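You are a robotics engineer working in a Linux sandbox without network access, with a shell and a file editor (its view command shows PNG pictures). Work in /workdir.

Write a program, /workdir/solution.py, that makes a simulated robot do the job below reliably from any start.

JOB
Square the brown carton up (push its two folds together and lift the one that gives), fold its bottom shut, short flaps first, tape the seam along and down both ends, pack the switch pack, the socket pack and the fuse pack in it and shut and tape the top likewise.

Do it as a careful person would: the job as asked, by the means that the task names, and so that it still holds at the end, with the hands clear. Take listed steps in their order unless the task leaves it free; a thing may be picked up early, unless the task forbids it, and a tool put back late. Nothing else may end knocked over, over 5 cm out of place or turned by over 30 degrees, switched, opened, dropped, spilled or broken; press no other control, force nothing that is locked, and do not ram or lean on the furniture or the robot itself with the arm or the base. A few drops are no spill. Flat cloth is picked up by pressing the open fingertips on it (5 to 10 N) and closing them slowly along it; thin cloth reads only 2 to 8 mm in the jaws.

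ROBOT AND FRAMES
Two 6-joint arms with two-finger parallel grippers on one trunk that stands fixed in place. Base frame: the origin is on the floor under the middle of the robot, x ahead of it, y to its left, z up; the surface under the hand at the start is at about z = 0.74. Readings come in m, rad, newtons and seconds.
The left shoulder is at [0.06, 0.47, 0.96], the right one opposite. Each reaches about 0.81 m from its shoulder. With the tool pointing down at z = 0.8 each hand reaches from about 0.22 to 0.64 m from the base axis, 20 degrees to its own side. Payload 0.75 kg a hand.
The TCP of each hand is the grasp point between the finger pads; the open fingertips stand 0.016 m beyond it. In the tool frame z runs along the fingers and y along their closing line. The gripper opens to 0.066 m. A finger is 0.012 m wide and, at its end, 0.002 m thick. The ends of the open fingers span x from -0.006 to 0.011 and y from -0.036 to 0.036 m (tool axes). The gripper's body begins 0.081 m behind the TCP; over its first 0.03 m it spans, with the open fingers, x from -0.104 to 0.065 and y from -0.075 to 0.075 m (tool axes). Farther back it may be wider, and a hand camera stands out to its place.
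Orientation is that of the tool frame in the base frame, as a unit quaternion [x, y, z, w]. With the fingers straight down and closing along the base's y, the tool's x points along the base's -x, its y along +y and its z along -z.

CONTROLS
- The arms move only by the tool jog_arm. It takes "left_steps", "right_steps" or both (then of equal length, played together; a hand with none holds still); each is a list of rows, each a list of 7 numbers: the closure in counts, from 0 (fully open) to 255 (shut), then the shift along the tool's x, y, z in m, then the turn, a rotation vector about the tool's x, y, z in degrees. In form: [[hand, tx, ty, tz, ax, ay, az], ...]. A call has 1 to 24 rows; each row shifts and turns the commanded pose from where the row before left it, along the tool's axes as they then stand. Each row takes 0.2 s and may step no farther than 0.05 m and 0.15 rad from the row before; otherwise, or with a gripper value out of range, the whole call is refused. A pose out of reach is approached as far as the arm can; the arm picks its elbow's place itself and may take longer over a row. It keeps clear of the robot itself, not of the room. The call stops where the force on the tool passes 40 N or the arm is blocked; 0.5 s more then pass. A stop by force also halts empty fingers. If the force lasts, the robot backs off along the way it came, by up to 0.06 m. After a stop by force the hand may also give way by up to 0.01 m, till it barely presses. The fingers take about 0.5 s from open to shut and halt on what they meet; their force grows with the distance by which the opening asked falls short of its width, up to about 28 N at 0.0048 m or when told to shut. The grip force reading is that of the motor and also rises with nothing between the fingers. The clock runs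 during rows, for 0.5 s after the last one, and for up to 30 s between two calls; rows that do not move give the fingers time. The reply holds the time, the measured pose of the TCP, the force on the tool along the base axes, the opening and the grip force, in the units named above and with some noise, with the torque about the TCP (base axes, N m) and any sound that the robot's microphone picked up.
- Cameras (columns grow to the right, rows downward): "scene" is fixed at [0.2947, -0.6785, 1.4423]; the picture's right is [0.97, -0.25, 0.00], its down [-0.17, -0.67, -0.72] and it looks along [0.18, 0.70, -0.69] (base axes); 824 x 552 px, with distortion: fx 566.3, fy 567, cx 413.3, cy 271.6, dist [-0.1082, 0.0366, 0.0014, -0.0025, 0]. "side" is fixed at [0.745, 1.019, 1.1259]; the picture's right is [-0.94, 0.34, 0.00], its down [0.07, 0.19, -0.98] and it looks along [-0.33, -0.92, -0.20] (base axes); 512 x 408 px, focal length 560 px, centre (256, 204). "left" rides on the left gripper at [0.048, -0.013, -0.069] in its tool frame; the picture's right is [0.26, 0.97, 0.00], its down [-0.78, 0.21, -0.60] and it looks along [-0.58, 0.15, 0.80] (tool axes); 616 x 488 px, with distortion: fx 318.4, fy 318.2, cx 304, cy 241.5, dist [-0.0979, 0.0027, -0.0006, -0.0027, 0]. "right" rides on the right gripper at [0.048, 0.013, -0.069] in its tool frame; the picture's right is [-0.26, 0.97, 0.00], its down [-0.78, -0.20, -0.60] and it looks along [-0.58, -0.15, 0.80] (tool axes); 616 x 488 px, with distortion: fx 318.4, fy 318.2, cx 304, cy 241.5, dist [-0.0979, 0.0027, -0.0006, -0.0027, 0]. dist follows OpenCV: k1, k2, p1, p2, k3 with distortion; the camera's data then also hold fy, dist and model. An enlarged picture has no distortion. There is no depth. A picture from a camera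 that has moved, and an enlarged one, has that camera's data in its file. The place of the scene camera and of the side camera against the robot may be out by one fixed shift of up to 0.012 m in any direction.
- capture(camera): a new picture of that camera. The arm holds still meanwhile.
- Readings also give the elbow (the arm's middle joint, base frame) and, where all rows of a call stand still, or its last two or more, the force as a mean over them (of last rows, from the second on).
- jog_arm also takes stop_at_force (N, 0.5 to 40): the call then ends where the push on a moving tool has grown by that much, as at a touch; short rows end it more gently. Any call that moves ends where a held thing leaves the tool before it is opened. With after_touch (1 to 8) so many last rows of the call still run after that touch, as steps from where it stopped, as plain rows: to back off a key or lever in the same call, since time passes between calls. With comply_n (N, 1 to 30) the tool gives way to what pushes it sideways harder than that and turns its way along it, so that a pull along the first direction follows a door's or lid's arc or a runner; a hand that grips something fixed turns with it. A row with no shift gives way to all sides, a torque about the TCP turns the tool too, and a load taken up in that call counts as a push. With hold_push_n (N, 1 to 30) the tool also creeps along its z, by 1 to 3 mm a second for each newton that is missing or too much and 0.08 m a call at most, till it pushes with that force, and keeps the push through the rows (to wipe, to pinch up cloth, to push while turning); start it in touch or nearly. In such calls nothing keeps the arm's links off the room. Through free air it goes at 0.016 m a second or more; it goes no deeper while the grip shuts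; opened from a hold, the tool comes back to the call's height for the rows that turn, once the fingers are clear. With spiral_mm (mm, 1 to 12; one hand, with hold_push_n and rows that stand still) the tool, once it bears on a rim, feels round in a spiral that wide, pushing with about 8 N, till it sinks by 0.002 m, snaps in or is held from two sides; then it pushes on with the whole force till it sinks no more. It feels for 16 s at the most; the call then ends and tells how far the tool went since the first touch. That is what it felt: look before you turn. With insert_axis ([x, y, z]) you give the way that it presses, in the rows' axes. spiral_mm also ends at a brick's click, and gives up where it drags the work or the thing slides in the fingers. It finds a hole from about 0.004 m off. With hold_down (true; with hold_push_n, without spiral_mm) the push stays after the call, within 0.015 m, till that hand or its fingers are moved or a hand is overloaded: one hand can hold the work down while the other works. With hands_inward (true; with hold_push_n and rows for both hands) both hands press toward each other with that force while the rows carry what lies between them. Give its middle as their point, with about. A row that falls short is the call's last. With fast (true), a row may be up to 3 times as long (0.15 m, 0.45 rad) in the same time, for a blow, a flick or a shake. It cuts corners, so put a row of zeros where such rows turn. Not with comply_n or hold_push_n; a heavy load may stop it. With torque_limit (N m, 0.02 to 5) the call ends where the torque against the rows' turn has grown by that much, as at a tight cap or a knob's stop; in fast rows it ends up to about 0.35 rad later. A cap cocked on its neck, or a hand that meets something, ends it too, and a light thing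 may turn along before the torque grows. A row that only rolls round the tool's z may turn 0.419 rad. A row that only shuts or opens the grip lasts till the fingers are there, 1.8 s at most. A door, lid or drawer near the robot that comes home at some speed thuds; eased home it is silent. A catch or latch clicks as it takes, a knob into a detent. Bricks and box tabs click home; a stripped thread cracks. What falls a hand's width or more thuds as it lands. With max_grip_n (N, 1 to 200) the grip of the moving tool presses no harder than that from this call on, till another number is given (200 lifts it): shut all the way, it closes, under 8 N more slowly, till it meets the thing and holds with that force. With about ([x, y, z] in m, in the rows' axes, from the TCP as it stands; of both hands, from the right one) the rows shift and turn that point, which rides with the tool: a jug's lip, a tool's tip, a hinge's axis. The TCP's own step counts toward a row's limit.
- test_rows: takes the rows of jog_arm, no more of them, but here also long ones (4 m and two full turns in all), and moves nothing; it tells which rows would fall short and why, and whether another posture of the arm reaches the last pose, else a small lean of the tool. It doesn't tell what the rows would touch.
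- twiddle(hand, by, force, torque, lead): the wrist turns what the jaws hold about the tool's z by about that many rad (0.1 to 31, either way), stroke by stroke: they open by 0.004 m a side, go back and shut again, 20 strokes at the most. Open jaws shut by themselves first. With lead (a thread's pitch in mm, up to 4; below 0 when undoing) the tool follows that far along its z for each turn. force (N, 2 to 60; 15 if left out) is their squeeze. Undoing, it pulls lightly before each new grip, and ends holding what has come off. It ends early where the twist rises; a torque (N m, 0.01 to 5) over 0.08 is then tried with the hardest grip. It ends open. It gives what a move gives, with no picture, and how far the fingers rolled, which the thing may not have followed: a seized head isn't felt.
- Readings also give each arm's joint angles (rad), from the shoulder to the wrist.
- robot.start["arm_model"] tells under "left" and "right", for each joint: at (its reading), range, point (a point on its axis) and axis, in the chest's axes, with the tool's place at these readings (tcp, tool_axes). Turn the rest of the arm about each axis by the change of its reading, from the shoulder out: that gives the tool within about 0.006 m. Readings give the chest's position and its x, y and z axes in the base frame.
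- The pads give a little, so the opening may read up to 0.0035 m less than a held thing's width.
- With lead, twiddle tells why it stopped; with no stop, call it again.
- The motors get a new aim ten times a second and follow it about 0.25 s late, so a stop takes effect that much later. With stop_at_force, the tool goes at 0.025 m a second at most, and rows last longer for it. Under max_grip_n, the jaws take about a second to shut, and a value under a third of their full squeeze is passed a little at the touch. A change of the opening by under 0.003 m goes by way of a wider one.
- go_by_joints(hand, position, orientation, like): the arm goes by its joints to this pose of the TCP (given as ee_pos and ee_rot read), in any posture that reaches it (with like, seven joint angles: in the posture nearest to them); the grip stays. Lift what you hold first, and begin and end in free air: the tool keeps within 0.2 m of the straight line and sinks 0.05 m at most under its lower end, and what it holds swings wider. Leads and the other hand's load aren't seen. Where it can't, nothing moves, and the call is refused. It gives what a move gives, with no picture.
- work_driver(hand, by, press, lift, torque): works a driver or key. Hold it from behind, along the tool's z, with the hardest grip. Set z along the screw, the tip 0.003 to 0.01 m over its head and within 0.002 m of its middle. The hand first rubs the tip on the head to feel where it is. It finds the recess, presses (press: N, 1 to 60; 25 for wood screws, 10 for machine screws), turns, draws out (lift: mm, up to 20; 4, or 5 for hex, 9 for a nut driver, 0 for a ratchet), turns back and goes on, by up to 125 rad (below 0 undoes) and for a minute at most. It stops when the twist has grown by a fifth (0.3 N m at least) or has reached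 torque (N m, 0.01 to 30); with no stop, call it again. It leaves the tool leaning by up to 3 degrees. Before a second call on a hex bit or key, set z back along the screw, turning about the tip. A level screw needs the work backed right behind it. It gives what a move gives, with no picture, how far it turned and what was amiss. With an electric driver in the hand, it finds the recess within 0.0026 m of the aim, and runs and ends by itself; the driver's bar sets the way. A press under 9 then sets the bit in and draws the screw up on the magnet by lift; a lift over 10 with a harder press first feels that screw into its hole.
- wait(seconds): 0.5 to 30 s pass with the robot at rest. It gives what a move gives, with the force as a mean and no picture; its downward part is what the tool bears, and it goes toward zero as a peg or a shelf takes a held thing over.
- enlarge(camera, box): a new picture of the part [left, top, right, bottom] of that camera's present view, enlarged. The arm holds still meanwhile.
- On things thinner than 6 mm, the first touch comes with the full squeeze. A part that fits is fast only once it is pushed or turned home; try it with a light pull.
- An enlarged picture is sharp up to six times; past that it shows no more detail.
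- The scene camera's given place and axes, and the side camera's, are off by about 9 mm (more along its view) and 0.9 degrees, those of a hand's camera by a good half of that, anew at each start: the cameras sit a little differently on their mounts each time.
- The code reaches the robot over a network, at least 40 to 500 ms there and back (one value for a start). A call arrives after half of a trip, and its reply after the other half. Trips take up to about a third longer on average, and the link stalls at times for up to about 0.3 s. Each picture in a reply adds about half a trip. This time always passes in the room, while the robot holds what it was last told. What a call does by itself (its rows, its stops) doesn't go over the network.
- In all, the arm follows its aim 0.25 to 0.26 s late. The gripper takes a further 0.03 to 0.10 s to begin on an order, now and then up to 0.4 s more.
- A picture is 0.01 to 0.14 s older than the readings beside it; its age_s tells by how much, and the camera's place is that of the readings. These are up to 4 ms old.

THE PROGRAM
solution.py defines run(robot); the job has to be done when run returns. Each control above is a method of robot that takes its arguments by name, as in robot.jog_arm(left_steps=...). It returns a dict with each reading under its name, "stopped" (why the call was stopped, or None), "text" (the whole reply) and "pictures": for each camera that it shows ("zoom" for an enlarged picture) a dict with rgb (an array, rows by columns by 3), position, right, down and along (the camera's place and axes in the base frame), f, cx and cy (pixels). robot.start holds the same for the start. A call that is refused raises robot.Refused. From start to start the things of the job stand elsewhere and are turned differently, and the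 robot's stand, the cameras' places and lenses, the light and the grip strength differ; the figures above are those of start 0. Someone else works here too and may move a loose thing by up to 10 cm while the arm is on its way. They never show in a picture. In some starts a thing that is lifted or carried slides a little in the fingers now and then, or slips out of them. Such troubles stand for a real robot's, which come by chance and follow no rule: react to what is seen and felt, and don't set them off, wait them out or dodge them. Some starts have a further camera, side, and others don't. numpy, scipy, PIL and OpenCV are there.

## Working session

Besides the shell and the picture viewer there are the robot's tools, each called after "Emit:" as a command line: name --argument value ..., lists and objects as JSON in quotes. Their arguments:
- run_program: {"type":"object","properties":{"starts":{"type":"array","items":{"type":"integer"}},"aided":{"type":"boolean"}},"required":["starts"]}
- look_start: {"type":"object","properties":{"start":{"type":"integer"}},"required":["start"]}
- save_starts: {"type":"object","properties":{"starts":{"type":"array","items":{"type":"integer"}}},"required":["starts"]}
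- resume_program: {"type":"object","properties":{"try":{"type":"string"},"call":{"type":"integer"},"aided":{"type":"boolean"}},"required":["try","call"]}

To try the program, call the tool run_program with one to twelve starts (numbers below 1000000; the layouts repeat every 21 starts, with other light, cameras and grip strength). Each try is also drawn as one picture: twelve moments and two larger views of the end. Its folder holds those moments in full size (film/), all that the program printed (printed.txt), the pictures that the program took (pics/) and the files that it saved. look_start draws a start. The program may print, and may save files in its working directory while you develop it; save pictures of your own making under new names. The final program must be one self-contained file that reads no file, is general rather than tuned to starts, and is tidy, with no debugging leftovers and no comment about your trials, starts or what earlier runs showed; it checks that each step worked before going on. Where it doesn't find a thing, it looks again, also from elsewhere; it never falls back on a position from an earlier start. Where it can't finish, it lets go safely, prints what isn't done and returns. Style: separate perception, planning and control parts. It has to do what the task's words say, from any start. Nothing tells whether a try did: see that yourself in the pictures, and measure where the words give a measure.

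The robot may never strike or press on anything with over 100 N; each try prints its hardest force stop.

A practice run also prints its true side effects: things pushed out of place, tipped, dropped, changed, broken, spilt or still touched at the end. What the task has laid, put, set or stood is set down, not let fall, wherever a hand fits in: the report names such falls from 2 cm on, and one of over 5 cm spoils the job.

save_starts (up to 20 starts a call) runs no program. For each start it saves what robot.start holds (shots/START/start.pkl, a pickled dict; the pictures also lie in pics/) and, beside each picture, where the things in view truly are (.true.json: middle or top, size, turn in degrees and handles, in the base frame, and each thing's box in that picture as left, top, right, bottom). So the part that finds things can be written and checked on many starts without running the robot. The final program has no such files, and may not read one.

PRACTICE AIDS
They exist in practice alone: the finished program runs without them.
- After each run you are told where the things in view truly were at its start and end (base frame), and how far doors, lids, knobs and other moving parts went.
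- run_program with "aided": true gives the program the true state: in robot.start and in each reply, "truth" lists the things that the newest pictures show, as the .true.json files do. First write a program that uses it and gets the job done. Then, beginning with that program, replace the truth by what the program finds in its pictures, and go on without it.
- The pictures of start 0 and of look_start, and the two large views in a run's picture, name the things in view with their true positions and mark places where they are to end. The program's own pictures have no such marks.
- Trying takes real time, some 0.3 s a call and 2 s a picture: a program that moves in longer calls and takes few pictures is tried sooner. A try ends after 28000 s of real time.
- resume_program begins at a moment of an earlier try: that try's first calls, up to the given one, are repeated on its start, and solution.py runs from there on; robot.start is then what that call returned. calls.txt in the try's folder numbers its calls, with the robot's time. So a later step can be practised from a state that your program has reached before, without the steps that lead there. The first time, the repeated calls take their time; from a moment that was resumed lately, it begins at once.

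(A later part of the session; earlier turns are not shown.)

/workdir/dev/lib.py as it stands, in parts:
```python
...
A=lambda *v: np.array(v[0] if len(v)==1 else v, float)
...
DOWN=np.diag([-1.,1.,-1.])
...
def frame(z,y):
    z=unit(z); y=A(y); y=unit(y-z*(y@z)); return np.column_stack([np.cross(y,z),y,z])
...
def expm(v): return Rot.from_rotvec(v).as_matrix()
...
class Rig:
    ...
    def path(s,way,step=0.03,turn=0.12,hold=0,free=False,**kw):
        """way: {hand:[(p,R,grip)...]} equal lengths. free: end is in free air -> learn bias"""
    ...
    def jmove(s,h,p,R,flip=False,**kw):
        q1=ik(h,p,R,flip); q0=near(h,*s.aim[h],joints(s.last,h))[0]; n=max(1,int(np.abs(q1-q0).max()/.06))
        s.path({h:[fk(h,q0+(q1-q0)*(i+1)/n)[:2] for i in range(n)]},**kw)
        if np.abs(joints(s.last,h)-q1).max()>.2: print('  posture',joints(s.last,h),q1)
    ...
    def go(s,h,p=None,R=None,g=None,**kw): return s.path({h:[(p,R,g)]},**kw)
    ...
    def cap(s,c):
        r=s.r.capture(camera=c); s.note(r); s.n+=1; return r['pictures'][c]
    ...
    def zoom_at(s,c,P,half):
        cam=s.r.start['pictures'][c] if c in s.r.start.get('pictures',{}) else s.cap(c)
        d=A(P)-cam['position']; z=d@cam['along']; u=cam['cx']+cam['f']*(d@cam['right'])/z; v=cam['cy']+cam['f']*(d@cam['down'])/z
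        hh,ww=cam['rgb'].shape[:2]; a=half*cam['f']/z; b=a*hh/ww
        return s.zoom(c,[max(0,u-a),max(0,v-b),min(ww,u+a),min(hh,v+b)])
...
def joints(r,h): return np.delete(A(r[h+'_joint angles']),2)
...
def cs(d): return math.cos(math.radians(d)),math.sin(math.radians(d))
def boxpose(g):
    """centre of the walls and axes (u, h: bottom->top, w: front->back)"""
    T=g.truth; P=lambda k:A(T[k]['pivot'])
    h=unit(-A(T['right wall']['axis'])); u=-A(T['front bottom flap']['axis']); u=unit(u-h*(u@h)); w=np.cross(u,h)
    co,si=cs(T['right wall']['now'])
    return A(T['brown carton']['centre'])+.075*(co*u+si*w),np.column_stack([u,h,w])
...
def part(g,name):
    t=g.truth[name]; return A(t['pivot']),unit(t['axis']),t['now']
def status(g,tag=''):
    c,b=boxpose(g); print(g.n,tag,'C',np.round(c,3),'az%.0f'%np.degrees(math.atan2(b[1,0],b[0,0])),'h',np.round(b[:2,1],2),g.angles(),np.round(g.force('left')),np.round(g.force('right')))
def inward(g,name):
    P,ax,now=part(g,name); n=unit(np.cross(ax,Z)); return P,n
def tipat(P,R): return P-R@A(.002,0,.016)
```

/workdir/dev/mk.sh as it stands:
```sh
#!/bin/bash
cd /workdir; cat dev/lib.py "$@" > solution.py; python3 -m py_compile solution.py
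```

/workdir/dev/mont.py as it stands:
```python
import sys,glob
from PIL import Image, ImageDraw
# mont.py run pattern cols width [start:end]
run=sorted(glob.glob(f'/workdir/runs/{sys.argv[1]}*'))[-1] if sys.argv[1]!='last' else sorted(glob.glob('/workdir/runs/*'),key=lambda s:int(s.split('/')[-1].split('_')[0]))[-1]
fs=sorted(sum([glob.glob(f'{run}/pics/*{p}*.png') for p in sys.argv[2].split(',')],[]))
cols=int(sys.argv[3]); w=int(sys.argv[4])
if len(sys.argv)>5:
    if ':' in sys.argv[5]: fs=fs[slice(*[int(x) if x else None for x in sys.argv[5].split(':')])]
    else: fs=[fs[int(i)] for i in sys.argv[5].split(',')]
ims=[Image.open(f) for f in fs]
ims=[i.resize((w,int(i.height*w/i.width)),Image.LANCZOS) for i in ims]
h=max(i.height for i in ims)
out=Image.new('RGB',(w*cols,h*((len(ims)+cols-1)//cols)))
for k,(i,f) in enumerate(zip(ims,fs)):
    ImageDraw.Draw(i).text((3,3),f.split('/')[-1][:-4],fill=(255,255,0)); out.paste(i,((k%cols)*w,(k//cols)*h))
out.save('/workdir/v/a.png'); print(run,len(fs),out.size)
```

View /workdir/v/a.png

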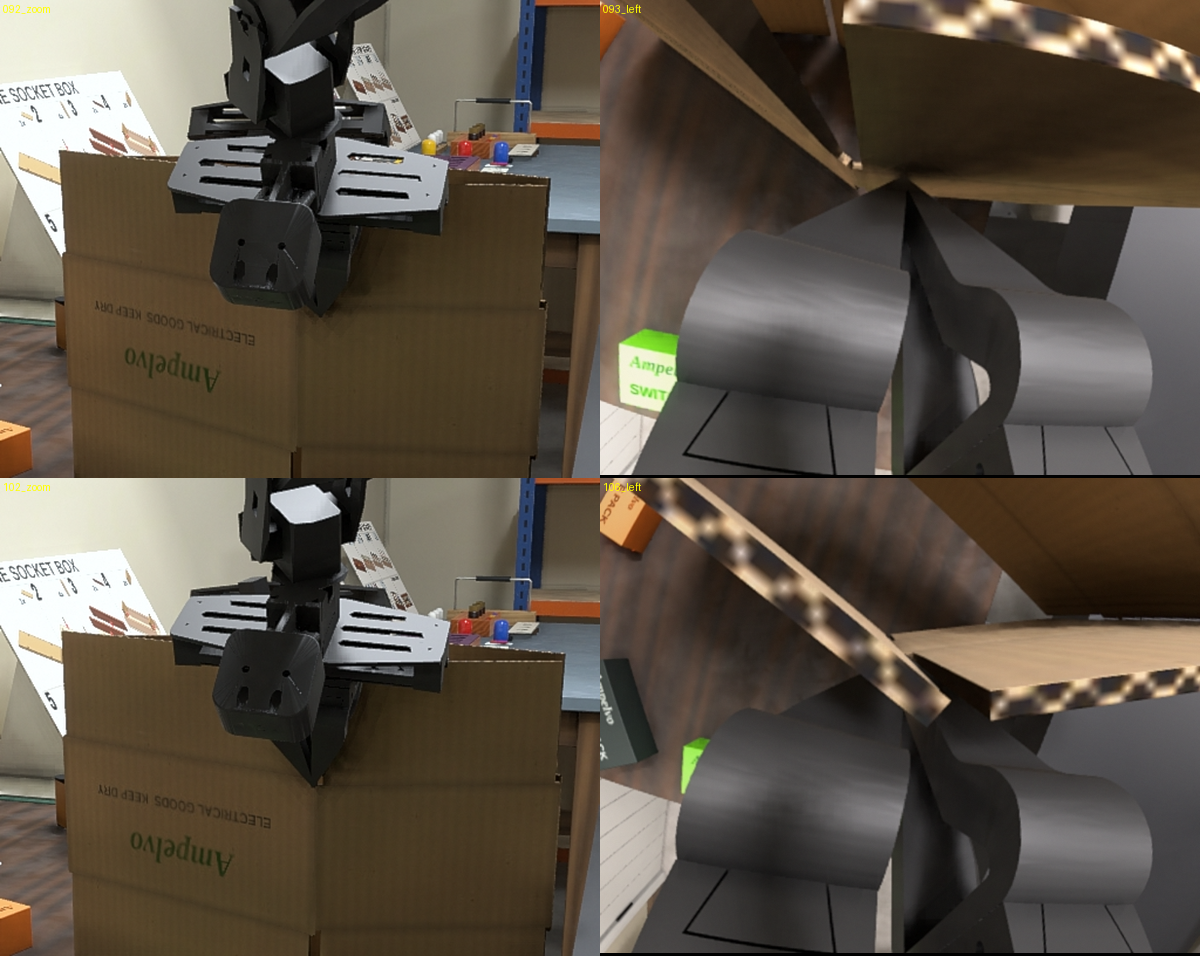

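```bash
cd /workdir
cat > dev/e14.py <<'EOF'
def run(robot):
    g=Rig(robot); g.cap('scene'); g.cap('side'); status(g)
    C,B=boxpose(g); u=B[:,0]; w=B[:,2]
    g.go('left',[.27,.15,1.08],DOWN,free=True)
    Pf=part(g,'front bottom flap')[0]; P=Pf+.04*u; R=frame(-Z,w); print(R[:,0])
    if R[:,0]@u>0: R=frame(-Z,-w)
    g.go('right',g.aim['right'][0]+.1*Z)
    g.jmove('right',P+.11*Z,R); g.go('right',P+.11*Z,R,60,free=True); print(joints(g.last,'right'))
    g.go('right',P+.002*Z,R,step=.015); g.go('right',g=255,max_grip_n=25); status(g,'grip')
    K=Pf-.11*u; K[2]=.913
    RL=frame(-Z*cs(20)[0]+u*cs(20)[1],-w)
    def wall(a,s,d,z,**kw):
        co,si=cs(a); e=co*u+si*w; n=si*u-co*w
        g.go('left',tipat(K+s*e+d*n+z*Z,RL),RL,255,**kw); status(g,a)
    wall(77,.1,.025,.10,free=True); wall(77,.1,.025,.045,free=True)
    for a in (85,95,105): wall(a,.1,.008,.045,step=.01)
    wall(85,.1,.02,.045); wall(85,.1,.02,.10)
    for k in range(3):
        a=g.truth['right wall']['now']
        if a>88: break
        wall(a,.1,.025,.045); wall(115+10*k,.1,.008,.045,step=.01); wall(85,.1,.02,.045); wall(85,.1,.02,.10)
    P,n=inward(g,'left bottom flap'); P=P-.04*w
    def at(th,r,off=0.008,**kw):
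        co,si=cs(th); g.go('left',tipat(P+r*(co*Z+si*n)+off*(si*Z-co*n),RL),RL,255,**kw); status(g,th)
    at(0,.1,.03); at(0,.055,.03,free=True)
    for th in (0,15,30,50,70): at(th,.055,step=.008)
    g.zoom_at('side',P,.2)
    at(70,.055,.06)
EOF
dev/mk.sh dev/e14.py
```

```text
(no output)
```

Emit:
resume_program --try "025_start19" --call 58 --aided true

```text
start 19: the program ran to its end; ended at 151 s after 25 calls; force stops 0; side effects: pk carton is still touched; pk carton left bottom is still touched; picture: runs/029_start19/film.png
truly, at the start (base frame, m): brown carton middle [0.363, -0.089, 0.742], turned -87.0 degrees; switch pack middle [0.452, 0.159, 0.757], turned -175.0 degrees; brown carton inside top [0.318, -0.091, 0.818], turned -87.0 degrees; socket pack middle [0.61, 0.132, 0.759], turned 118.0 degrees; fuse pack middle [0.63, -0.096, 0.757], turned 72.0 degrees; brown carton back wall middle [0.371, -0.238, 0.751], turned to 178.0 degrees (shut 90.0, open 0.0); brown carton right wall middle [0.373, -0.274, 0.744], turned to 2.0 degrees (shut 90.0, open 0.0); brown carton back bottom flap middle [0.282, -0.243, 0.751], turned to 0.0 degrees (shut 90.0, open 0.0); brown carton back top flap middle [0.46, -0.234, 0.751], turned to 0.0 degrees (shut 90.0, open 0.0); brown carton right bottom flap middle [0.288, -0.278, 0.744], turned to -0.0 degrees (shut 90.0, open 0.0); brown carton right top flap middle [0.458, -0.269, 0.744], turned to -0.0 degrees (shut 90.0, open 0.0); brown carton left wall middle [0.361, -0.054, 0.748], turned to 2.0 degrees (shut 90.0, open 0.0); brown carton front bottom flap middle [0.274, -0.094, 0.742], turned to 0.0 degrees (shut 90.0, open 0.0); brown carton front top flap middle [0.452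, -0.084, 0.742], turned to 0.0 degrees (shut 90.0, open 0.0); brown carton left bottom flap middle [0.276, -0.058, 0.748], turned to 0.0 degrees (shut 90.0, open 0.0); brown carton left top flap middle [0.446, -0.049, 0.748], turned to 0.0 degrees (shut 90.0, open 0.0)
truly, at the end (base frame, m): brown carton middle [0.296, -0.103, 0.866], turned -74.0 degrees; switch pack middle [0.452, 0.159, 0.757], turned -175.0 degrees; brown carton inside top [0.37, -0.082, 0.911], turned -74.0 degrees; socket pack middle [0.61, 0.132, 0.759], turned 118.0 degrees; fuse pack middle [0.63, -0.096, 0.757], turned 72.0 degrees; brown carton left bottom flap middle [0.342, -0.005, 0.951], turned to 5.8 degrees (shut 90.0, open 0.0); brown carton front bottom flap middle [0.296, -0.103, 0.955], turned to -1.4 degrees (shut 90.0, open 0.0); brown carton right bottom flap middle [0.403, -0.216, 0.951], turned to 0.0 degrees (shut 90.0, open 0.0); brown carton right wall middle [0.404, -0.216, 0.866], turned to 68.8 degrees (shut 90.0, open 0.0); brown carton left wall middle [0.342, -0.001, 0.866], turned to 68.8 degrees (shut 90.0, open 0.0); brown carton back bottom flap middle [0.449, -0.115, 0.955], turned to 0.0 degrees (shut 90.0, open 0.0); brown carton front top flap middle [0.296, -0.103, 0.778], turned to -0.2 degrees (shut 90.0, open 0.0); brown carton back wall middle [0.449, -0.115, 0.866], turned to 111.2 degrees (shut 90.0, open 0.0); brown carton right top flap middle [0.403, -0.217, 0.782], turned to -1.2 degrees (shut 90.0, open 0.0); brown carton back top flap middle [0.449, -0.115, 0.778], turned to 0.5 degrees (shut 90.0, open 0.0); brown carton left top flap middle [0.342, -0.002, 0.782], turned to 1.1 degrees (shut 90.0, open 0.0)
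truly, parts that move: brown carton back wall turns from 90 (shut) to 0 (open) degrees: 178 at the start, 83.4 to 178 on the way, 111.2 at the end; brown carton right wall turns from 90 (shut) to 0 (open) degrees: 2 at the start, 2 to 96.6 on the way, 68.8 at the end; brown carton back bottom flap turns from 90 (shut) to 0 (open) degrees: 0 at the start, 0 to 0 on the way, 0 at the end; brown carton back top flap turns from 90 (shut) to 0 (open) degrees: 0 at the start, -1 to 1.4 on the way, 0.5 at the end; brown carton right bottom flap turns from 90 (shut) to 0 (open) degrees: -0 at the start, -0 to -0 on the way, 0 at the end; brown carton right top flap turns from 90 (shut) to 0 (open) degrees: -0 at the start, -1.2 to -0 on the way, -1.2 at the end; brown carton left wall turns from 90 (shut) to 0 (open) degrees: 2 at the start, 2 to 96.6 on the way, 68.8 at the end; brown carton front bottom flap turns from 90 (shut) to 0 (open) degrees: 0 at the start, -3.2 to 2.8 on the way, -1.4 at the end
2  C [ 0.365 -0.089  0.866] az-72 h [-0. -0.] btf=-1 ftf=2 ltf=1 rtf=-1 rw=76 [ 1. -1. -4.] [-0.  1. -4.]
[-0.3102  0.9507  0.    ]
[ 0.955  0.195  1.422 -0.028  1.522  2.215]
8 grip C [ 0.362 -0.089  0.866] az-71 h [-0. -0.] btf=-1 fbf=3 ftf=2 ltf=1 rtf=-1 rw=77 [ 0. -1. -1.] [-3. -3.  3.]
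9 77 C [ 0.363 -0.089  0.866] az-72 h [-0. -0.] btf=-1 fbf=2 ftf=2 ltf=1 rtf=-1 rw=78 [-6. 10. -3.] [-2. -1.  4.]
10 77 C [ 0.363 -0.089  0.866] az-72 h [-0. -0.] btf=-1 fbf=2 ftf=2 lbf=-5 ltf=1 rtf=-1 rw=78 [ 2. -4.  4.] [-2. -2.  4.]
11 85 C [ 0.36  -0.078  0.866] az-72 h [-0. -0.] fbf=2 ftf=1 lbf=-14 ltf=1 rtf=-1 rw=87 [  6. -13.   1.] [-2. -1.  4.]
12 95 C [ 0.359 -0.072  0.866] az-73 h [-0. -0.] fbf=2 lbf=-21 ltf=1 rtf=-1 rw=92 [  6. -12.   1.] [-1. -1.  4.]
13 105 C [ 0.357 -0.066  0.866] az-73 h [-0. -0.] fbf=2 lbf=-28 ltf=1 rtf=-1 rw=97 [  4. -12.   1.] [-2. -1.  4.]
14 85 C [ 0.357 -0.066  0.866] az-73 h [-0. -0.] fbf=2 lbf=-11 ltf=1 rtf=-1 rw=97 [-5.  7. -2.] [-1.  0.  4.]
15 85 C [ 0.357 -0.066  0.866] az-73 h [-0. -0.] fbf=2 lbf=-11 ltf=1 rtf=-1 rw=97 [ 1. -1. -3.] [-2. -1.  5.]
16 0 C [ 0.357 -0.066  0.866] az-73 h [-0. -0.] fbf=2 lbf=-11 ltf=1 rtf=-1 rw=97 [ 6. -7.  2.] [-1. -2.  4.]
17 0 C [ 0.357 -0.066  0.866] az-73 h [-0. -0.] fbf=2 lbf=-11 ltf=1 rtf=-1 rw=97 [-1. -1.  3.] [-2. -1.  5.]
18 0 C [ 0.357 -0.066  0.866] az-73 h [-0. -0.] fbf=2 lbf=-3 ltf=1 rtf=-1 rw=97 [-4.  8. -1.] [-1. -1.  4.]
19 15 C [ 0.358 -0.066  0.866] az-73 h [-0. -0.] fbf=2 lbf=12 ltf=1 rtf=-1 rw=97 [-5. 10. -1.] [-1. -0.  4.]
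20 30 C [ 0.363 -0.081  0.866] az-74 h [-0. -0.] fbf=2 lbf=17 ltf=1 rtf=-1 rw=86 [-6. 13. -1.] [-1. -2.  4.]
21 50 C [ 0.367 -0.098  0.866] az-73 h [-0. -0.] fbf=-3 lbf=20 ltf=1 rtf=-1 rw=75 [-5. 18.  2.] [-1. -4.  6.]
22 70 C [ 0.373 -0.104  0.866] az-74 h [-0. -0.] btf=1 fbf=-3 lbf=20 ltf=1 rtf=-1 rw=74 [-5. 23.  7.] [-1. -8.  7.]
25 70 C [ 0.371 -0.109  0.866] az-74 h [-0. -0.] fbf=-1 lbf=6 ltf=1 rtf=-1 rw=69 [ 1.  0. -3.] [ 1. -2.  5.]
```

```bash
cd /workdir
cat > dev/e15.py <<'EOF'
def run(robot):
    g=Rig(robot); g.cap('scene'); g.cap('side'); status(g)
    for name,lean in (('left',10),('right',25)):
        P,n=inward(g,name+' bottom flap'); P=P-.00175*n; ax=np.cross(Z,n); s=ax if ax[1]>0 else -ax
        co,si=cs(lean); R=frame(-Z*co+s*si,n)
        if R[:,0]@s>0: R=frame(-Z*co+s*si,-n)
        def at(th,r,gr=None,**kw):
            M=expm(ax*math.radians(th)); g.go('right',P+M@(r*Z),M@R,gr,**kw); status(g,th)
        g.go('right',g.aim['right'][0]*A(1,1,0)+1.05*Z)
        g.jmove('right',P+.12*Z,R); at(0,.12,40,free=True); print(joints(g.last,'right'))
        at(0,.055,step=.015); at(0,.055,255,max_grip_n=25)
        for th in (10,20,30,40,50,60): at(th,.055,turn=.06)
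        g.zoom_at('side',A(.38,-.07,.95),.2); g.cap('right')
        at(40,.055,60); at(35,.12)
    g.zoom_at('scene',A(.38,-.07,.95),.2)
EOF
dev/mk.sh dev/e15.py
```

```text
(no output)
```

Emit:
resume_program --try "026_start19" --call 76 --aided true

```text
start 19: the program ran to its end; ended at 199 s after 37 calls; force stops 0; side effects: none; picture: runs/030_start19/film.png
truly, at the start (base frame, m): brown carton middle [0.363, -0.089, 0.742], turned -87.0 degrees; switch pack middle [0.452, 0.159, 0.757], turned -175.0 degrees; brown carton inside top [0.318, -0.091, 0.818], turned -87.0 degrees; socket pack middle [0.61, 0.132, 0.759], turned 118.0 degrees; fuse pack middle [0.63, -0.096, 0.757], turned 72.0 degrees; brown carton back wall middle [0.371, -0.238, 0.751], turned to 178.0 degrees (shut 90.0, open 0.0); brown carton right wall middle [0.373, -0.274, 0.744], turned to 2.0 degrees (shut 90.0, open 0.0); brown carton back bottom flap middle [0.282, -0.243, 0.751], turned to 0.0 degrees (shut 90.0, open 0.0); brown carton back top flap middle [0.46, -0.234, 0.751], turned to 0.0 degrees (shut 90.0, open 0.0); brown carton right bottom flap middle [0.288, -0.278, 0.744], turned to -0.0 degrees (shut 90.0, open 0.0); brown carton right top flap middle [0.458, -0.269, 0.744], turned to -0.0 degrees (shut 90.0, open 0.0); brown carton left wall middle [0.361, -0.054, 0.748], turned to 2.0 degrees (shut 90.0, open 0.0); brown carton front bottom flap middle [0.274, -0.094, 0.742], turned to 0.0 degrees (shut 90.0, open 0.0); brown carton front top flap middle [0.452, -0.084, 0.742], turned to 0.0 degrees (shut 90.0, open 0.0); brown carton left bottom flap middle [0.276, -0.058, 0.748], turned to 0.0 degrees (shut 90.0, open 0.0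); brown carton left top flap middle [0.446, -0.049, 0.748], turned to 0.0 degrees (shut 90.0, open 0.0)
truly, at the end (base frame, m): brown carton middle [0.397, -0.17, 0.866], turned 2.0 degrees; switch pack middle [0.452, 0.159, 0.757], turned -175.0 degrees; brown carton inside top [0.394, -0.094, 0.911], turned 2.0 degrees; socket pack middle [0.61, 0.132, 0.759], turned 118.0 degrees; fuse pack middle [0.63, -0.096, 0.757], turned 72.0 degrees; brown carton right bottom flap middle [0.498, -0.089, 0.947], turned to 26.3 degrees (shut 90.0, open 0.0); brown carton back bottom flap middle [0.409, -0.017, 0.955], turned to -1.4 degrees (shut 90.0, open 0.0); brown carton front bottom flap middle [0.397, -0.172, 0.955], turned to -1.3 degrees (shut 90.0, open 0.0); brown carton left bottom flap middle [0.308, -0.099, 0.947], turned to 27.2 degrees (shut 90.0, open 0.0); brown carton right wall middle [0.515, -0.09, 0.866], turned to 83.2 degrees (shut 90.0, open 0.0); brown carton back wall middle [0.409, -0.017, 0.866], turned to 96.8 degrees (shut 90.0, open 0.0); brown carton left wall middle [0.291, -0.098, 0.866], turned to 83.2 degrees (shut 90.0, open 0.0); brown carton right top flap middle [0.515, -0.09, 0.781], turned to -1.2 degrees (shut 90.0, open 0.0); brown carton back top flap middle [0.409, -0.017, 0.778], turned to 0.4 degrees (shut 90.0, open 0.0); brown carton front top flap middle [0.397, -0.175, 0.778], turned to -7.6 degrees (shut 90.0, open 0.0); brown carton left top flap middle [0.292, -0.098, 0.781], turned to 1.1 degrees (shut 90.0, open 0.0)
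truly, parts that move: brown carton back wall turns from 90 (shut) to 0 (open) degrees: 178 at the start, 95.5 to 178 on the way, 96.8 at the end; brown carton right wall turns from 90 (shut) to 0 (open) degrees: 2 at the start, 2 to 84.5 on the way, 83.2 at the end; brown carton back bottom flap turns from 90 (shut) to 0 (open) degrees: 0 at the start, -8.5 to 0 on the way, -1.4 at the end; brown carton back top flap turns from 90 (shut) to 0 (open) degrees: 0 at the start, -0.3 to 0.4 on the way, 0.4 at the end; brown carton right bottom flap turns from 90 (shut) to 0 (open) degrees: -0 at the start, -2.6 to 53.3 on the way, 26.3 at the end; brown carton right top flap turns from 90 (shut) to 0 (open) degrees: -0 at the start, -1.2 to -0 on the way, -1.2 at the end; brown carton left wall turns from 90 (shut) to 0 (open) degrees: 2 at the start, 2 to 84.5 on the way, 83.2 at the end; brown carton front bottom flap turns from 90 (shut) to 0 (open) degrees: 0 at the start, -10.1 to 0.2 on the way, -1.3 at the end
0.] ftf=1 ltf=1 rtf=-1 rw=78 [ 1. -1. -0.] [1. 2. 4.]
8 0 C [ 0.376 -0.078  0.866] az8 h [-0. -0.] ftf=1 lbf=2 ltf=1 rtf=-1 rw=78 [ 2. -2.  0.] [ 2. -0.  2.]
9 10 C [ 0.377 -0.079  0.869] az7 h [-0.02  0.01] ftf=1 lbf=10 ltf=1 rtf=-1 rw=79 [ 1. -1.  1.] [-6. -6. -1.]
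10 20 C [ 0.379 -0.078  0.871] az7 h [-0.03  0.02] fbf=-1 ftf=1 lbf=19 ltf=1 rtf=-1 rw=79 [ 1. -1.  0.] [-7. -7. -0.]
11 30 C [ 0.38  -0.077  0.871] az6 h [-0.04  0.02] fbf=-2 ftf=1 lbf=28 ltf=1 rtf=-1 rw=80 [ 1. -1. -0.] [-7. -6. -0.]
12 40 C [ 0.38  -0.077  0.872] az6 h [-0.05  0.02] fbf=-4 ftf=1 lbf=37 ltf=1 rtf=-1 rw=81 [ 0. -1.  0.] [-8. -6.  1.]
13 50 C [ 0.381 -0.078  0.874] az5 h [-0.06  0.03] fbf=-5 ftf=1 lbf=46 ltf=1 rtf=-1 rw=82 [ 1. -1.  1.] [-10.  -7.   1.]
14 60 C [ 0.382 -0.079  0.877] az4 h [-0.07  0.06] fbf=-8 ftf=1 lbf=55 ltf=1 rtf=-1 rw=84 [ 0. -1.  1.] [-11.  -6.   7.]
18 40 C [ 0.401 -0.079  0.866] az1 h [-0. -0.] fbf=-1 ftf=2 lbf=27 ltf=1 rtf=-1 rw=83 [-0. -0. -0.] [9. 8. 0.]
19 35 C [ 0.401 -0.079  0.866] az1 h [-0. -0.] fbf=-1 ftf=2 lbf=27 ltf=1 rtf=-1 rw=83 [ 1. -2.  1.] [-10.  -8.  -3.]
22 0 C [ 0.401 -0.079  0.866] az1 h [-0. -0.] fbf=-1 ftf=2 lbf=27 ltf=1 rtf=-1 rw=83 [ 0. -1.  0.] [7. 4. 4.]
[ 0.606  0.843  0.386  0.333  1.609 -0.78 ]
23 0 C [ 0.401 -0.079  0.866] az1 h [-0. -0.] fbf=-1 ftf=2 lbf=27 ltf=1 rtf=-1 rw=83 [ 1. -2. -0.] [15. 10.  2.]
24 0 C [ 0.403 -0.078  0.867] az0 h [-0. -0.] fbf=-1 ftf=1 lbf=27 ltf=1 rbf=-3 rtf=-1 rw=82 [ 0. -0. -0.] [2. 1. 0.]
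25 10 C [ 0.402 -0.076  0.866] az0 h [-0. -0.] fbf=-1 ftf=1 lbf=27 ltf=1 rbf=6 rtf=-1 rw=82 [-0. -2.  1.] [13.  9.  2.]
26 20 C [ 0.4   -0.076  0.867] az0 h [-0. -0.] fbf=-2 ftf=1 lbf=27 ltf=1 rbf=15 rtf=-1 rw=82 [ 0. -1.  0.] [11.  8.  2.]
27 30 C [ 0.4   -0.077  0.866] az-1 h [-0. -0.] bbf=-1 fbf=-2 ftf=1 lbf=27 ltf=1 rbf=24 rtf=-1 rw=81 [-1. -1.  1.] [8. 8. 4.]
28 40 C [ 0.405 -0.076  0.872] az-3 h [0.02 0.05] bbf=-4 fbf=-3 ftf=-9 lbf=27 ltf=1 rbf=30 rtf=-1 rw=78 [ 1. -1.  0.] [ 6.  3. 14.]
29 50 C [ 0.41  -0.083  0.867] az-1 h [-0.    0.01] bbf=-5 fbf=-10 ftf=-8 lbf=27 ltf=1 rbf=44 rtf=-1 rw=81 [ 1. -1. -0.] [2. 1. 6.]
30 60 C [ 0.41  -0.083  0.867] az-0 h [-0.    0.01] bbf=-8 fbf=-10 ftf=-8 lbf=27 ltf=1 rbf=53 rtf=-1 rw=81 [ 0. -0.  1.] [-0.  2.  6.]
34 40 C [ 0.403 -0.095  0.866] az2 h [-0. -0.] bbf=-1 fbf=-1 ftf=-8 lbf=27 ltf=1 rbf=26 rtf=-1 rw=83 [ 1. -0.  0.] [-6. -5. -2.]
35 35 C [ 0.403 -0.095  0.866] az2 h [-0. -0.] bbf=-1 fbf=-1 ftf=-8 lbf=27 ltf=1 rbf=26 rtf=-1 rw=83 [-0. -0. -0.] [ 0. -1. -5.]
```

```bash
cd /workdir; python3 dev/mont.py last zoom,right 3 500 -5:
```

```text
/workdir/runs/030_start19 5 (1500, 796)
```

View /workdir/v/a.png

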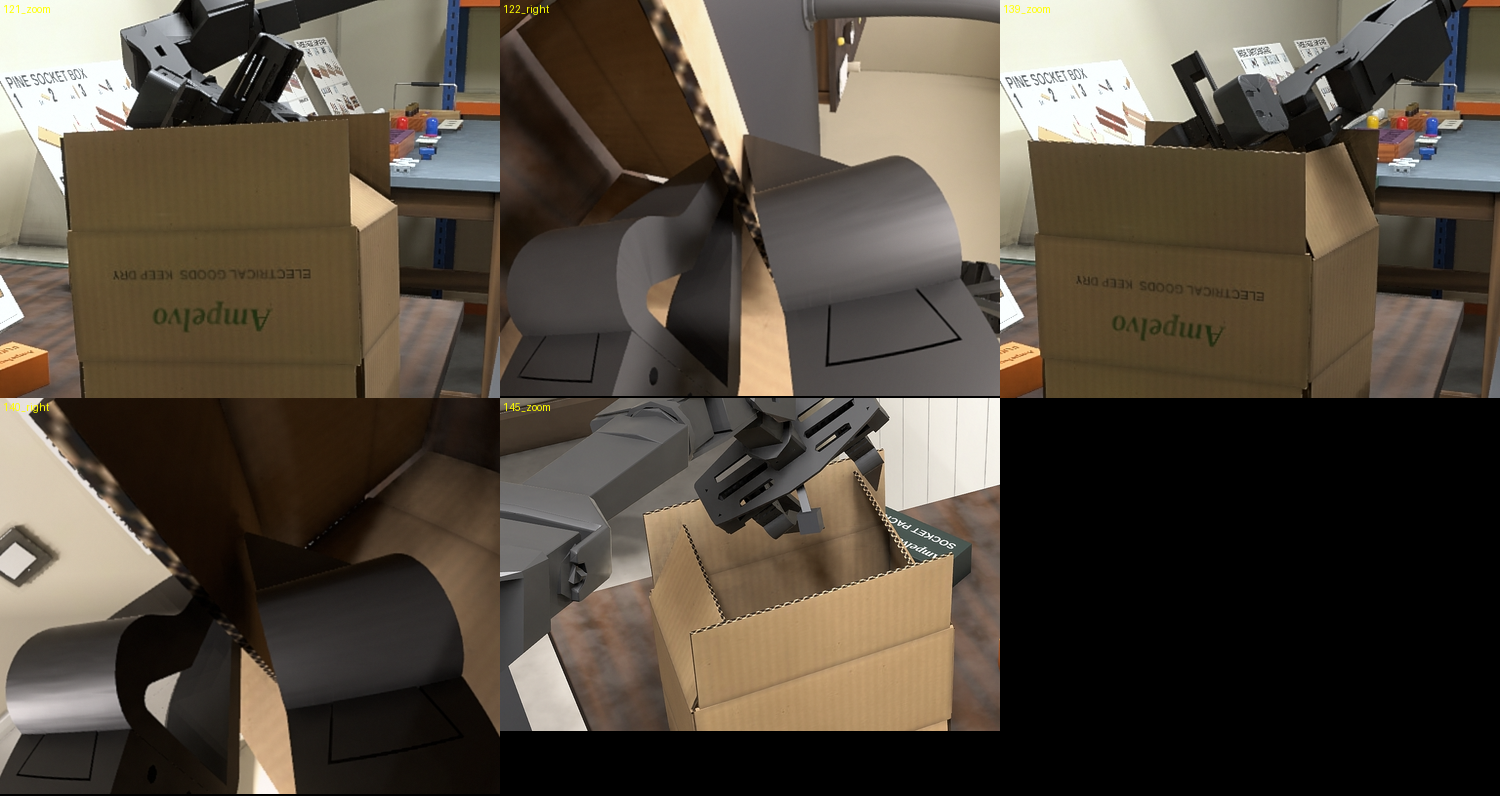

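```bash
cd /workdir
tail -3 runs/030_start19/calls.txt
cat > dev/e16.py <<'EOF'
def run(robot):
    g=Rig(robot); g.cap('scene'); g.cap('side'); status(g)
    for name,tilt,lean in (('left',5,0),('right',-15,15)):
        P,n=inward(g,name+' bottom flap'); ax=np.cross(Z,n); s=ax if ax[1]>0 else -ax
        R=frame(-Z+n*math.tan(math.radians(tilt))+s*math.tan(math.radians(lean)),s)
        def at(x,z,**kw):
            g.go('right',tipat(P+x*n+z*Z,R),R,255,**kw); status(g,(x,z))
        g.go('right',g.aim['right'][0]*A(1,1,0)+1.05*Z)
        g.jmove('right',tipat(P+.11*Z,R),R); at(0,.09,free=True); print(joints(g.last,'right'))
        for x,z in ((.012,.06),(.025,.035),(.028,.015),(.028,0),(.028,-.015),(.028,-.03)): at(x,z,step=.008)
        g.zoom_at('side',A(.38,-.07,.95),.2)
        at(.028,.1)
    g.zoom_at('scene',A(.38,-.07,.95),.2)
EOF
dev/mk.sh dev/e16.py
```

```text
111 198.2 s jog_arm
112 198.5 s capture
113 199.0 s enlarge
```

Emit:
resume_program --try "030_start19" --call 111 --aided true

```text
start 19: the program ran to its end; ended at 238 s after 29 calls; force stops 0; side effects: none; picture: runs/031_start19/film.png
truly, at the start (base frame, m): brown carton middle [0.363, -0.089, 0.742], turned -87.0 degrees; switch pack middle [0.452, 0.159, 0.757], turned -175.0 degrees; brown carton inside top [0.318, -0.091, 0.818], turned -87.0 degrees; socket pack middle [0.61, 0.132, 0.759], turned 118.0 degrees; fuse pack middle [0.63, -0.096, 0.757], turned 72.0 degrees; brown carton back wall middle [0.371, -0.238, 0.751], turned to 178.0 degrees (shut 90.0, open 0.0); brown carton right wall middle [0.373, -0.274, 0.744], turned to 2.0 degrees (shut 90.0, open 0.0); brown carton back bottom flap middle [0.282, -0.243, 0.751], turned to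 0.0 degrees (shut 90.0, open 0.0); brown carton back top flap middle [0.46, -0.234, 0.751], turned to 0.0 degrees (shut 90.0, open 0.0); brown carton right bottom flap middle [0.288, -0.278, 0.744], turned to -0.0 degrees (shut 90.0, open 0.0); brown carton right top flap middle [0.458, -0.269, 0.744], turned to -0.0 degrees (shut 90.0, open 0.0); brown carton left wall middle [0.361, -0.054, 0.748], turned to 2.0 degrees (shut 90.0, open 0.0); brown carton front bottom flap middle [0.274, -0.094, 0.742], turned to 0.0 degrees (shut 90.0, open 0.0); brown carton front top flap middle [0.452, -0.084, 0.742], turned to 0.0 degrees (shut 90.0, open 0.0); brown carton left bottom flap middle [0.276, -0.058, 0.748], turned to 0.0 degrees (shut 90.0, open 0.0); brown carton left top flap middle [0.446, -0.049, 0.748], turned to 0.0 degrees (shut 90.0, open 0.0)
truly, at the end (base frame, m): brown carton middle [0.397, -0.168, 0.866], turned -3.0 degrees; switch pack middle [0.452, 0.159, 0.757], turned -175.0 degrees; socket pack middle [0.61, 0.132, 0.759], turned 118.0 degrees; fuse pack middle [0.63, -0.096, 0.757], turned 72.0 degrees; brown carton right bottom flap middle [0.502, -0.096, 0.947], turned to 27.8 degrees (shut 90.0, open 0.0); brown carton back bottom flap middle [0.42, -0.015, 0.955], turned to -1.4 degrees (shut 90.0, open 0.0); brown carton front bottom flap middle [0.397, -0.168, 0.955], turned to -0.0 degrees (shut 90.0, open 0.0); brown carton right wall middle [0.52, -0.099, 0.866], turned to 84.6 degrees (shut 90.0, open 0.0); brown carton back wall middle [0.42, -0.016, 0.866], turned to 95.4 degrees (shut 90.0, open 0.0); brown carton left bottom flap middle [0.314, -0.088, 0.947], turned to 27.0 degrees (shut 90.0, open 0.0); brown carton right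 top flap middle [0.521, -0.099, 0.782], turned to -1.2 degrees (shut 90.0, open 0.0); brown carton left wall middle [0.297, -0.085, 0.866], turned to 84.6 degrees (shut 90.0, open 0.0); brown carton back top flap middle [0.42, -0.017, 0.778], turned to 0.7 degrees (shut 90.0, open 0.0); brown carton front top flap middle [0.397, -0.169, 0.778], turned to -1.1 degrees (shut 90.0, open 0.0); brown carton left top flap middle [0.297, -0.085, 0.782], turned to 1.1 degrees (shut 90.0, open 0.0); carton leaflet middle [0.813, -0.091, 0.873], turned -90.0 degrees
truly, parts that move: brown carton back wall turns from 90 (shut) to 0 (open) degrees: 178 at the start, 94.7 to 178 on the way, 95.4 at the end; brown carton right wall turns from 90 (shut) to 0 (open) degrees: 2 at the start, 2 to 85.3 on the way, 84.6 at the end; brown carton back bottom flap turns from 90 (shut) to 0 (open) degrees: 0 at the start, -3.3 to 0 on the way, -1.4 at the end; brown carton back top flap turns from 90 (shut) to 0 (open) degrees: 0 at the start, -0.3 to 8.6 on the way, 0.7 at the end; brown carton right bottom flap turns from 90 (shut) to 0 (open) degrees: -0 at the start, -2.4 to 55.9 on the way, 27.8 at the end; brown carton right top flap turns from 90 (shut) to 0 (open) degrees: -0 at the start, -1.2 to -0 on the way, -1.2 at the end; brown carton left wall turns from 90 (shut) to 0 (open) degrees: 2 at the start, 2 to 85.3 on the way, 84.6 at the end; brown carton front bottom flap turns from 90 (shut) to 0 (open) degrees: 0 at the start, -7.8 to 0.2 on the way, -0 at the end
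f=1 rbf=28 rtf=-1 rw=85 [ 1. -1.  1.] [ 0. -0. -5.]
6 (0, 0.09) C [ 0.405 -0.093  0.866] az-5 h [-0. -0.] bbf=-1 fbf=-2 ftf=1 lbf=27 ltf=1 rbf=28 rtf=-1 rw=85 [0. 0. 1.] [2. 4. 3.]
[ 1.073  0.307  1.265 -0.086  1.525  1.234]
7 (0.012, 0.06) C [ 0.405 -0.093  0.866] az-5 h [-0. -0.] bbf=-1 fbf=-2 ftf=1 lbf=27 ltf=1 rbf=28 rtf=-1 rw=85 [ 1.  0. -0.] [-0.  2.  4.]
8 (0.025, 0.035) C [ 0.416 -0.095  0.866] az-4 h [-0. -0.] bbf=-1 fbf=-2 ftf=1 lbf=30 ltf=1 rbf=28 rtf=-1 rw=85 [1. 0. 0.] [-1.  1.  4.]
9 (0.028, 0.015) C [ 0.431 -0.097  0.866] az-3 h [-0. -0.] bbf=-1 fbf=-1 ftf=1 lbf=28 ltf=1 rbf=28 rtf=-1 rw=85 [0. 0. 1.] [-2.  2.  4.]
10 (0.028, 0) C [ 0.44  -0.099  0.866] az-3 h [-0. -0.] bbf=-1 btf=1 fbf=-1 ftf=1 lbf=27 ltf=1 rbf=28 rtf=-1 rw=85 [-0. -0.  1.] [-0.  2.  5.]
11 (0.028, -0.015) C [ 0.441 -0.095  0.866] az-3 h [-0. -0.] bbf=-1 btf=3 fbf=-1 ftf=-2 lbf=27 ltf=1 rbf=28 rtf=-1 rw=85 [ 0. -0.  2.] [-1.  3. 18.]
12 (0.028, -0.03) C [ 0.441 -0.088  0.866] az-3 h [-0. -0.] bbf=-1 btf=8 fbf=-1 ftf=-7 lbf=27 ltf=1 rbf=28 rtf=-1 rw=85 [-0. -1. -1.] [-1.  4. 30.]
15 (0.028, 0.1) C [ 0.441 -0.098  0.866] az-3 h [-0. -0.] bbf=-1 btf=1 fbf=-1 ftf=-1 lbf=27 ltf=1 rbf=28 rtf=-1 rw=85 [ 0. -1.  0.] [ 0.  1. -4.]
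  posture [0.635 0.89  0.251 0.005 1.644 0.756] [0.6393 0.79   0.4516 0.002  1.5377 0.7466]
18 (0, 0.09) C [ 0.441 -0.098  0.866] az-3 h [-0. -0.] bbf=-1 btf=1 fbf=-1 ftf=-1 lbf=27 ltf=1 rbf=28 rtf=-1 rw=85 [ 0. -0. -0.] [15. 11.  4.]
[0.635 0.785 0.536 0.012 1.464 0.756]
19 (0.012, 0.06) C [ 0.441 -0.098  0.866] az-3 h [-0. -0.] bbf=-1 btf=1 fbf=-1 ftf=-1 lbf=27 ltf=1 rbf=28 rtf=-1 rw=85 [-0. -1. -0.] [15. 11.  2.]
20 (0.025, 0.035) C [ 0.425 -0.096  0.866] az-3 h [-0. -0.] bbf=-1 btf=1 fbf=-1 ftf=-1 lbf=27 ltf=1 rbf=30 rtf=-1 rw=85 [ 0. -1.  0.] [14.  9.  1.]
21 (0.028, 0.015) C [ 0.412 -0.094  0.866] az-3 h [-0. -0.] bbf=-1 btf=1 fbf=-1 lbf=27 ltf=1 rbf=31 rtf=-1 rw=85 [-0.  1. -0.] [8. 6. 3.]
22 (0.028, 0) C [ 0.411 -0.094  0.866] az-3 h [-0. -0.] bbf=-1 btf=1 fbf=-1 lbf=27 ltf=1 rbf=31 rtf=-1 rw=85 [-0. -1.  0.] [ 0. -0. 13.]
23 (0.028, -0.015) C [ 0.412 -0.093  0.867] az-3 h [-0.01 -0.  ] bbf=-1 btf=2 ftf=-1 lbf=27 ltf=1 rbf=30 rtf=-1 rw=84 [-0. -0. -0.] [ 5.  3. 24.]
24 (0.028, -0.03) C [ 0.412 -0.088  0.867] az-3 h [-0.01 -0.  ] bbf=-1 btf=2 ftf=-6 lbf=27 ltf=1 rbf=30 rtf=-1 rw=85 [ 1. -0. -1.] [ 6.  6. 33.]
27 (0.028, 0.1) C [ 0.409 -0.094  0.866] az-3 h [-0. -0.] bbf=-1 btf=1 ftf=-1 lbf=27 ltf=1 rbf=28 rtf=-1 rw=85 [ 0. -0.  1.] [-11. -10.  -6.]
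```

```bash
cd /workdir; python3 dev/mont.py last zoom 3 500 -3:
```

```text
/workdir/runs/031_start19 3 (1500, 398)
```

View /workdir/v/a.png

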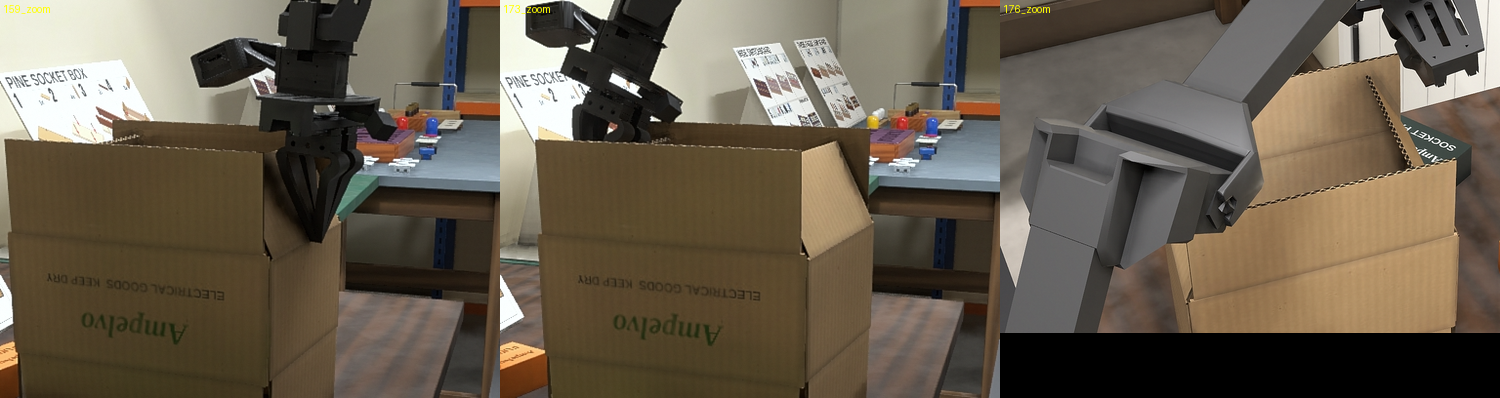

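```bash
cd /workdir
cat >> dev/lib.py <<'EOF'
def counts(g): return int(round(255*(1-min(1,g/.066))))
def flap_pose(P,n,R0,th,lam,gap,r):
    ax=np.cross(Z,n); M=expm(ax*math.radians(lam)); F=expm(ax*math.radians(th)); R=M@R0
    tipo=P+F@(r*Z-.0035*n)
    return tipo+M@n*max(gap,.0035)/2-R@A(.002,0,.016),R,(255 if gap==0 else counts(gap))
EOF
cat > dev/e17.py <<'EOF'
def run(robot):
    g=Rig(robot); g.cap('scene'); g.cap('side'); status(g)
    for name,lean in (('left',0),('right',15)):
        P,n=inward(g,name+' bottom flap'); ax=np.cross(Z,n); s=ax if ax[1]>0 else -ax
        co,si=cs(lean); R=frame(-Z*co+s*si,n)
        if R[:,0]@s<0: R=frame(-Z*co+s*si,-n)
        P=P-.012*s
        def at(th,lam,gap,r=.042,**kw):
            g.go('right',*flap_pose(P,n,R,th,lam,gap,r),**kw); status(g,th)
        g.go('right',g.aim['right'][0]*A(1,1,0)+1.03*Z)
        p=flap_pose(P,n,R,0,0,0,.10)[0]
        g.jmove('right',p,R); g.go('right',p,R,40,free=True); print(joints(g.last,'right'))
        g.go('right',flap_pose(P,n,R,0,0,0,.042)[0],step=.015); at(0,0,0,max_grip_n=25)
        g.path({'right':[flap_pose(P,n,R,th,th,0,.042) for th in range(5,60,5)]}); status(g,55)
        for a in ((60,50,.02),(65,35,.035),(72,20,.05),(90,5,.05),(105,0,.05),(120,0,.05),(135,0,.05)): at(*a,turn=.06,step=.008)
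        g.zoom_at('side',A(.38,-.07,.95),.2)
        g.go('right',g.aim['right'][0]+.14*Z); status(g)
    g.zoom_at('scene',A(.38,-.07,.95),.2)
EOF
dev/mk.sh dev/e17.py
```

```text
(no output)
```

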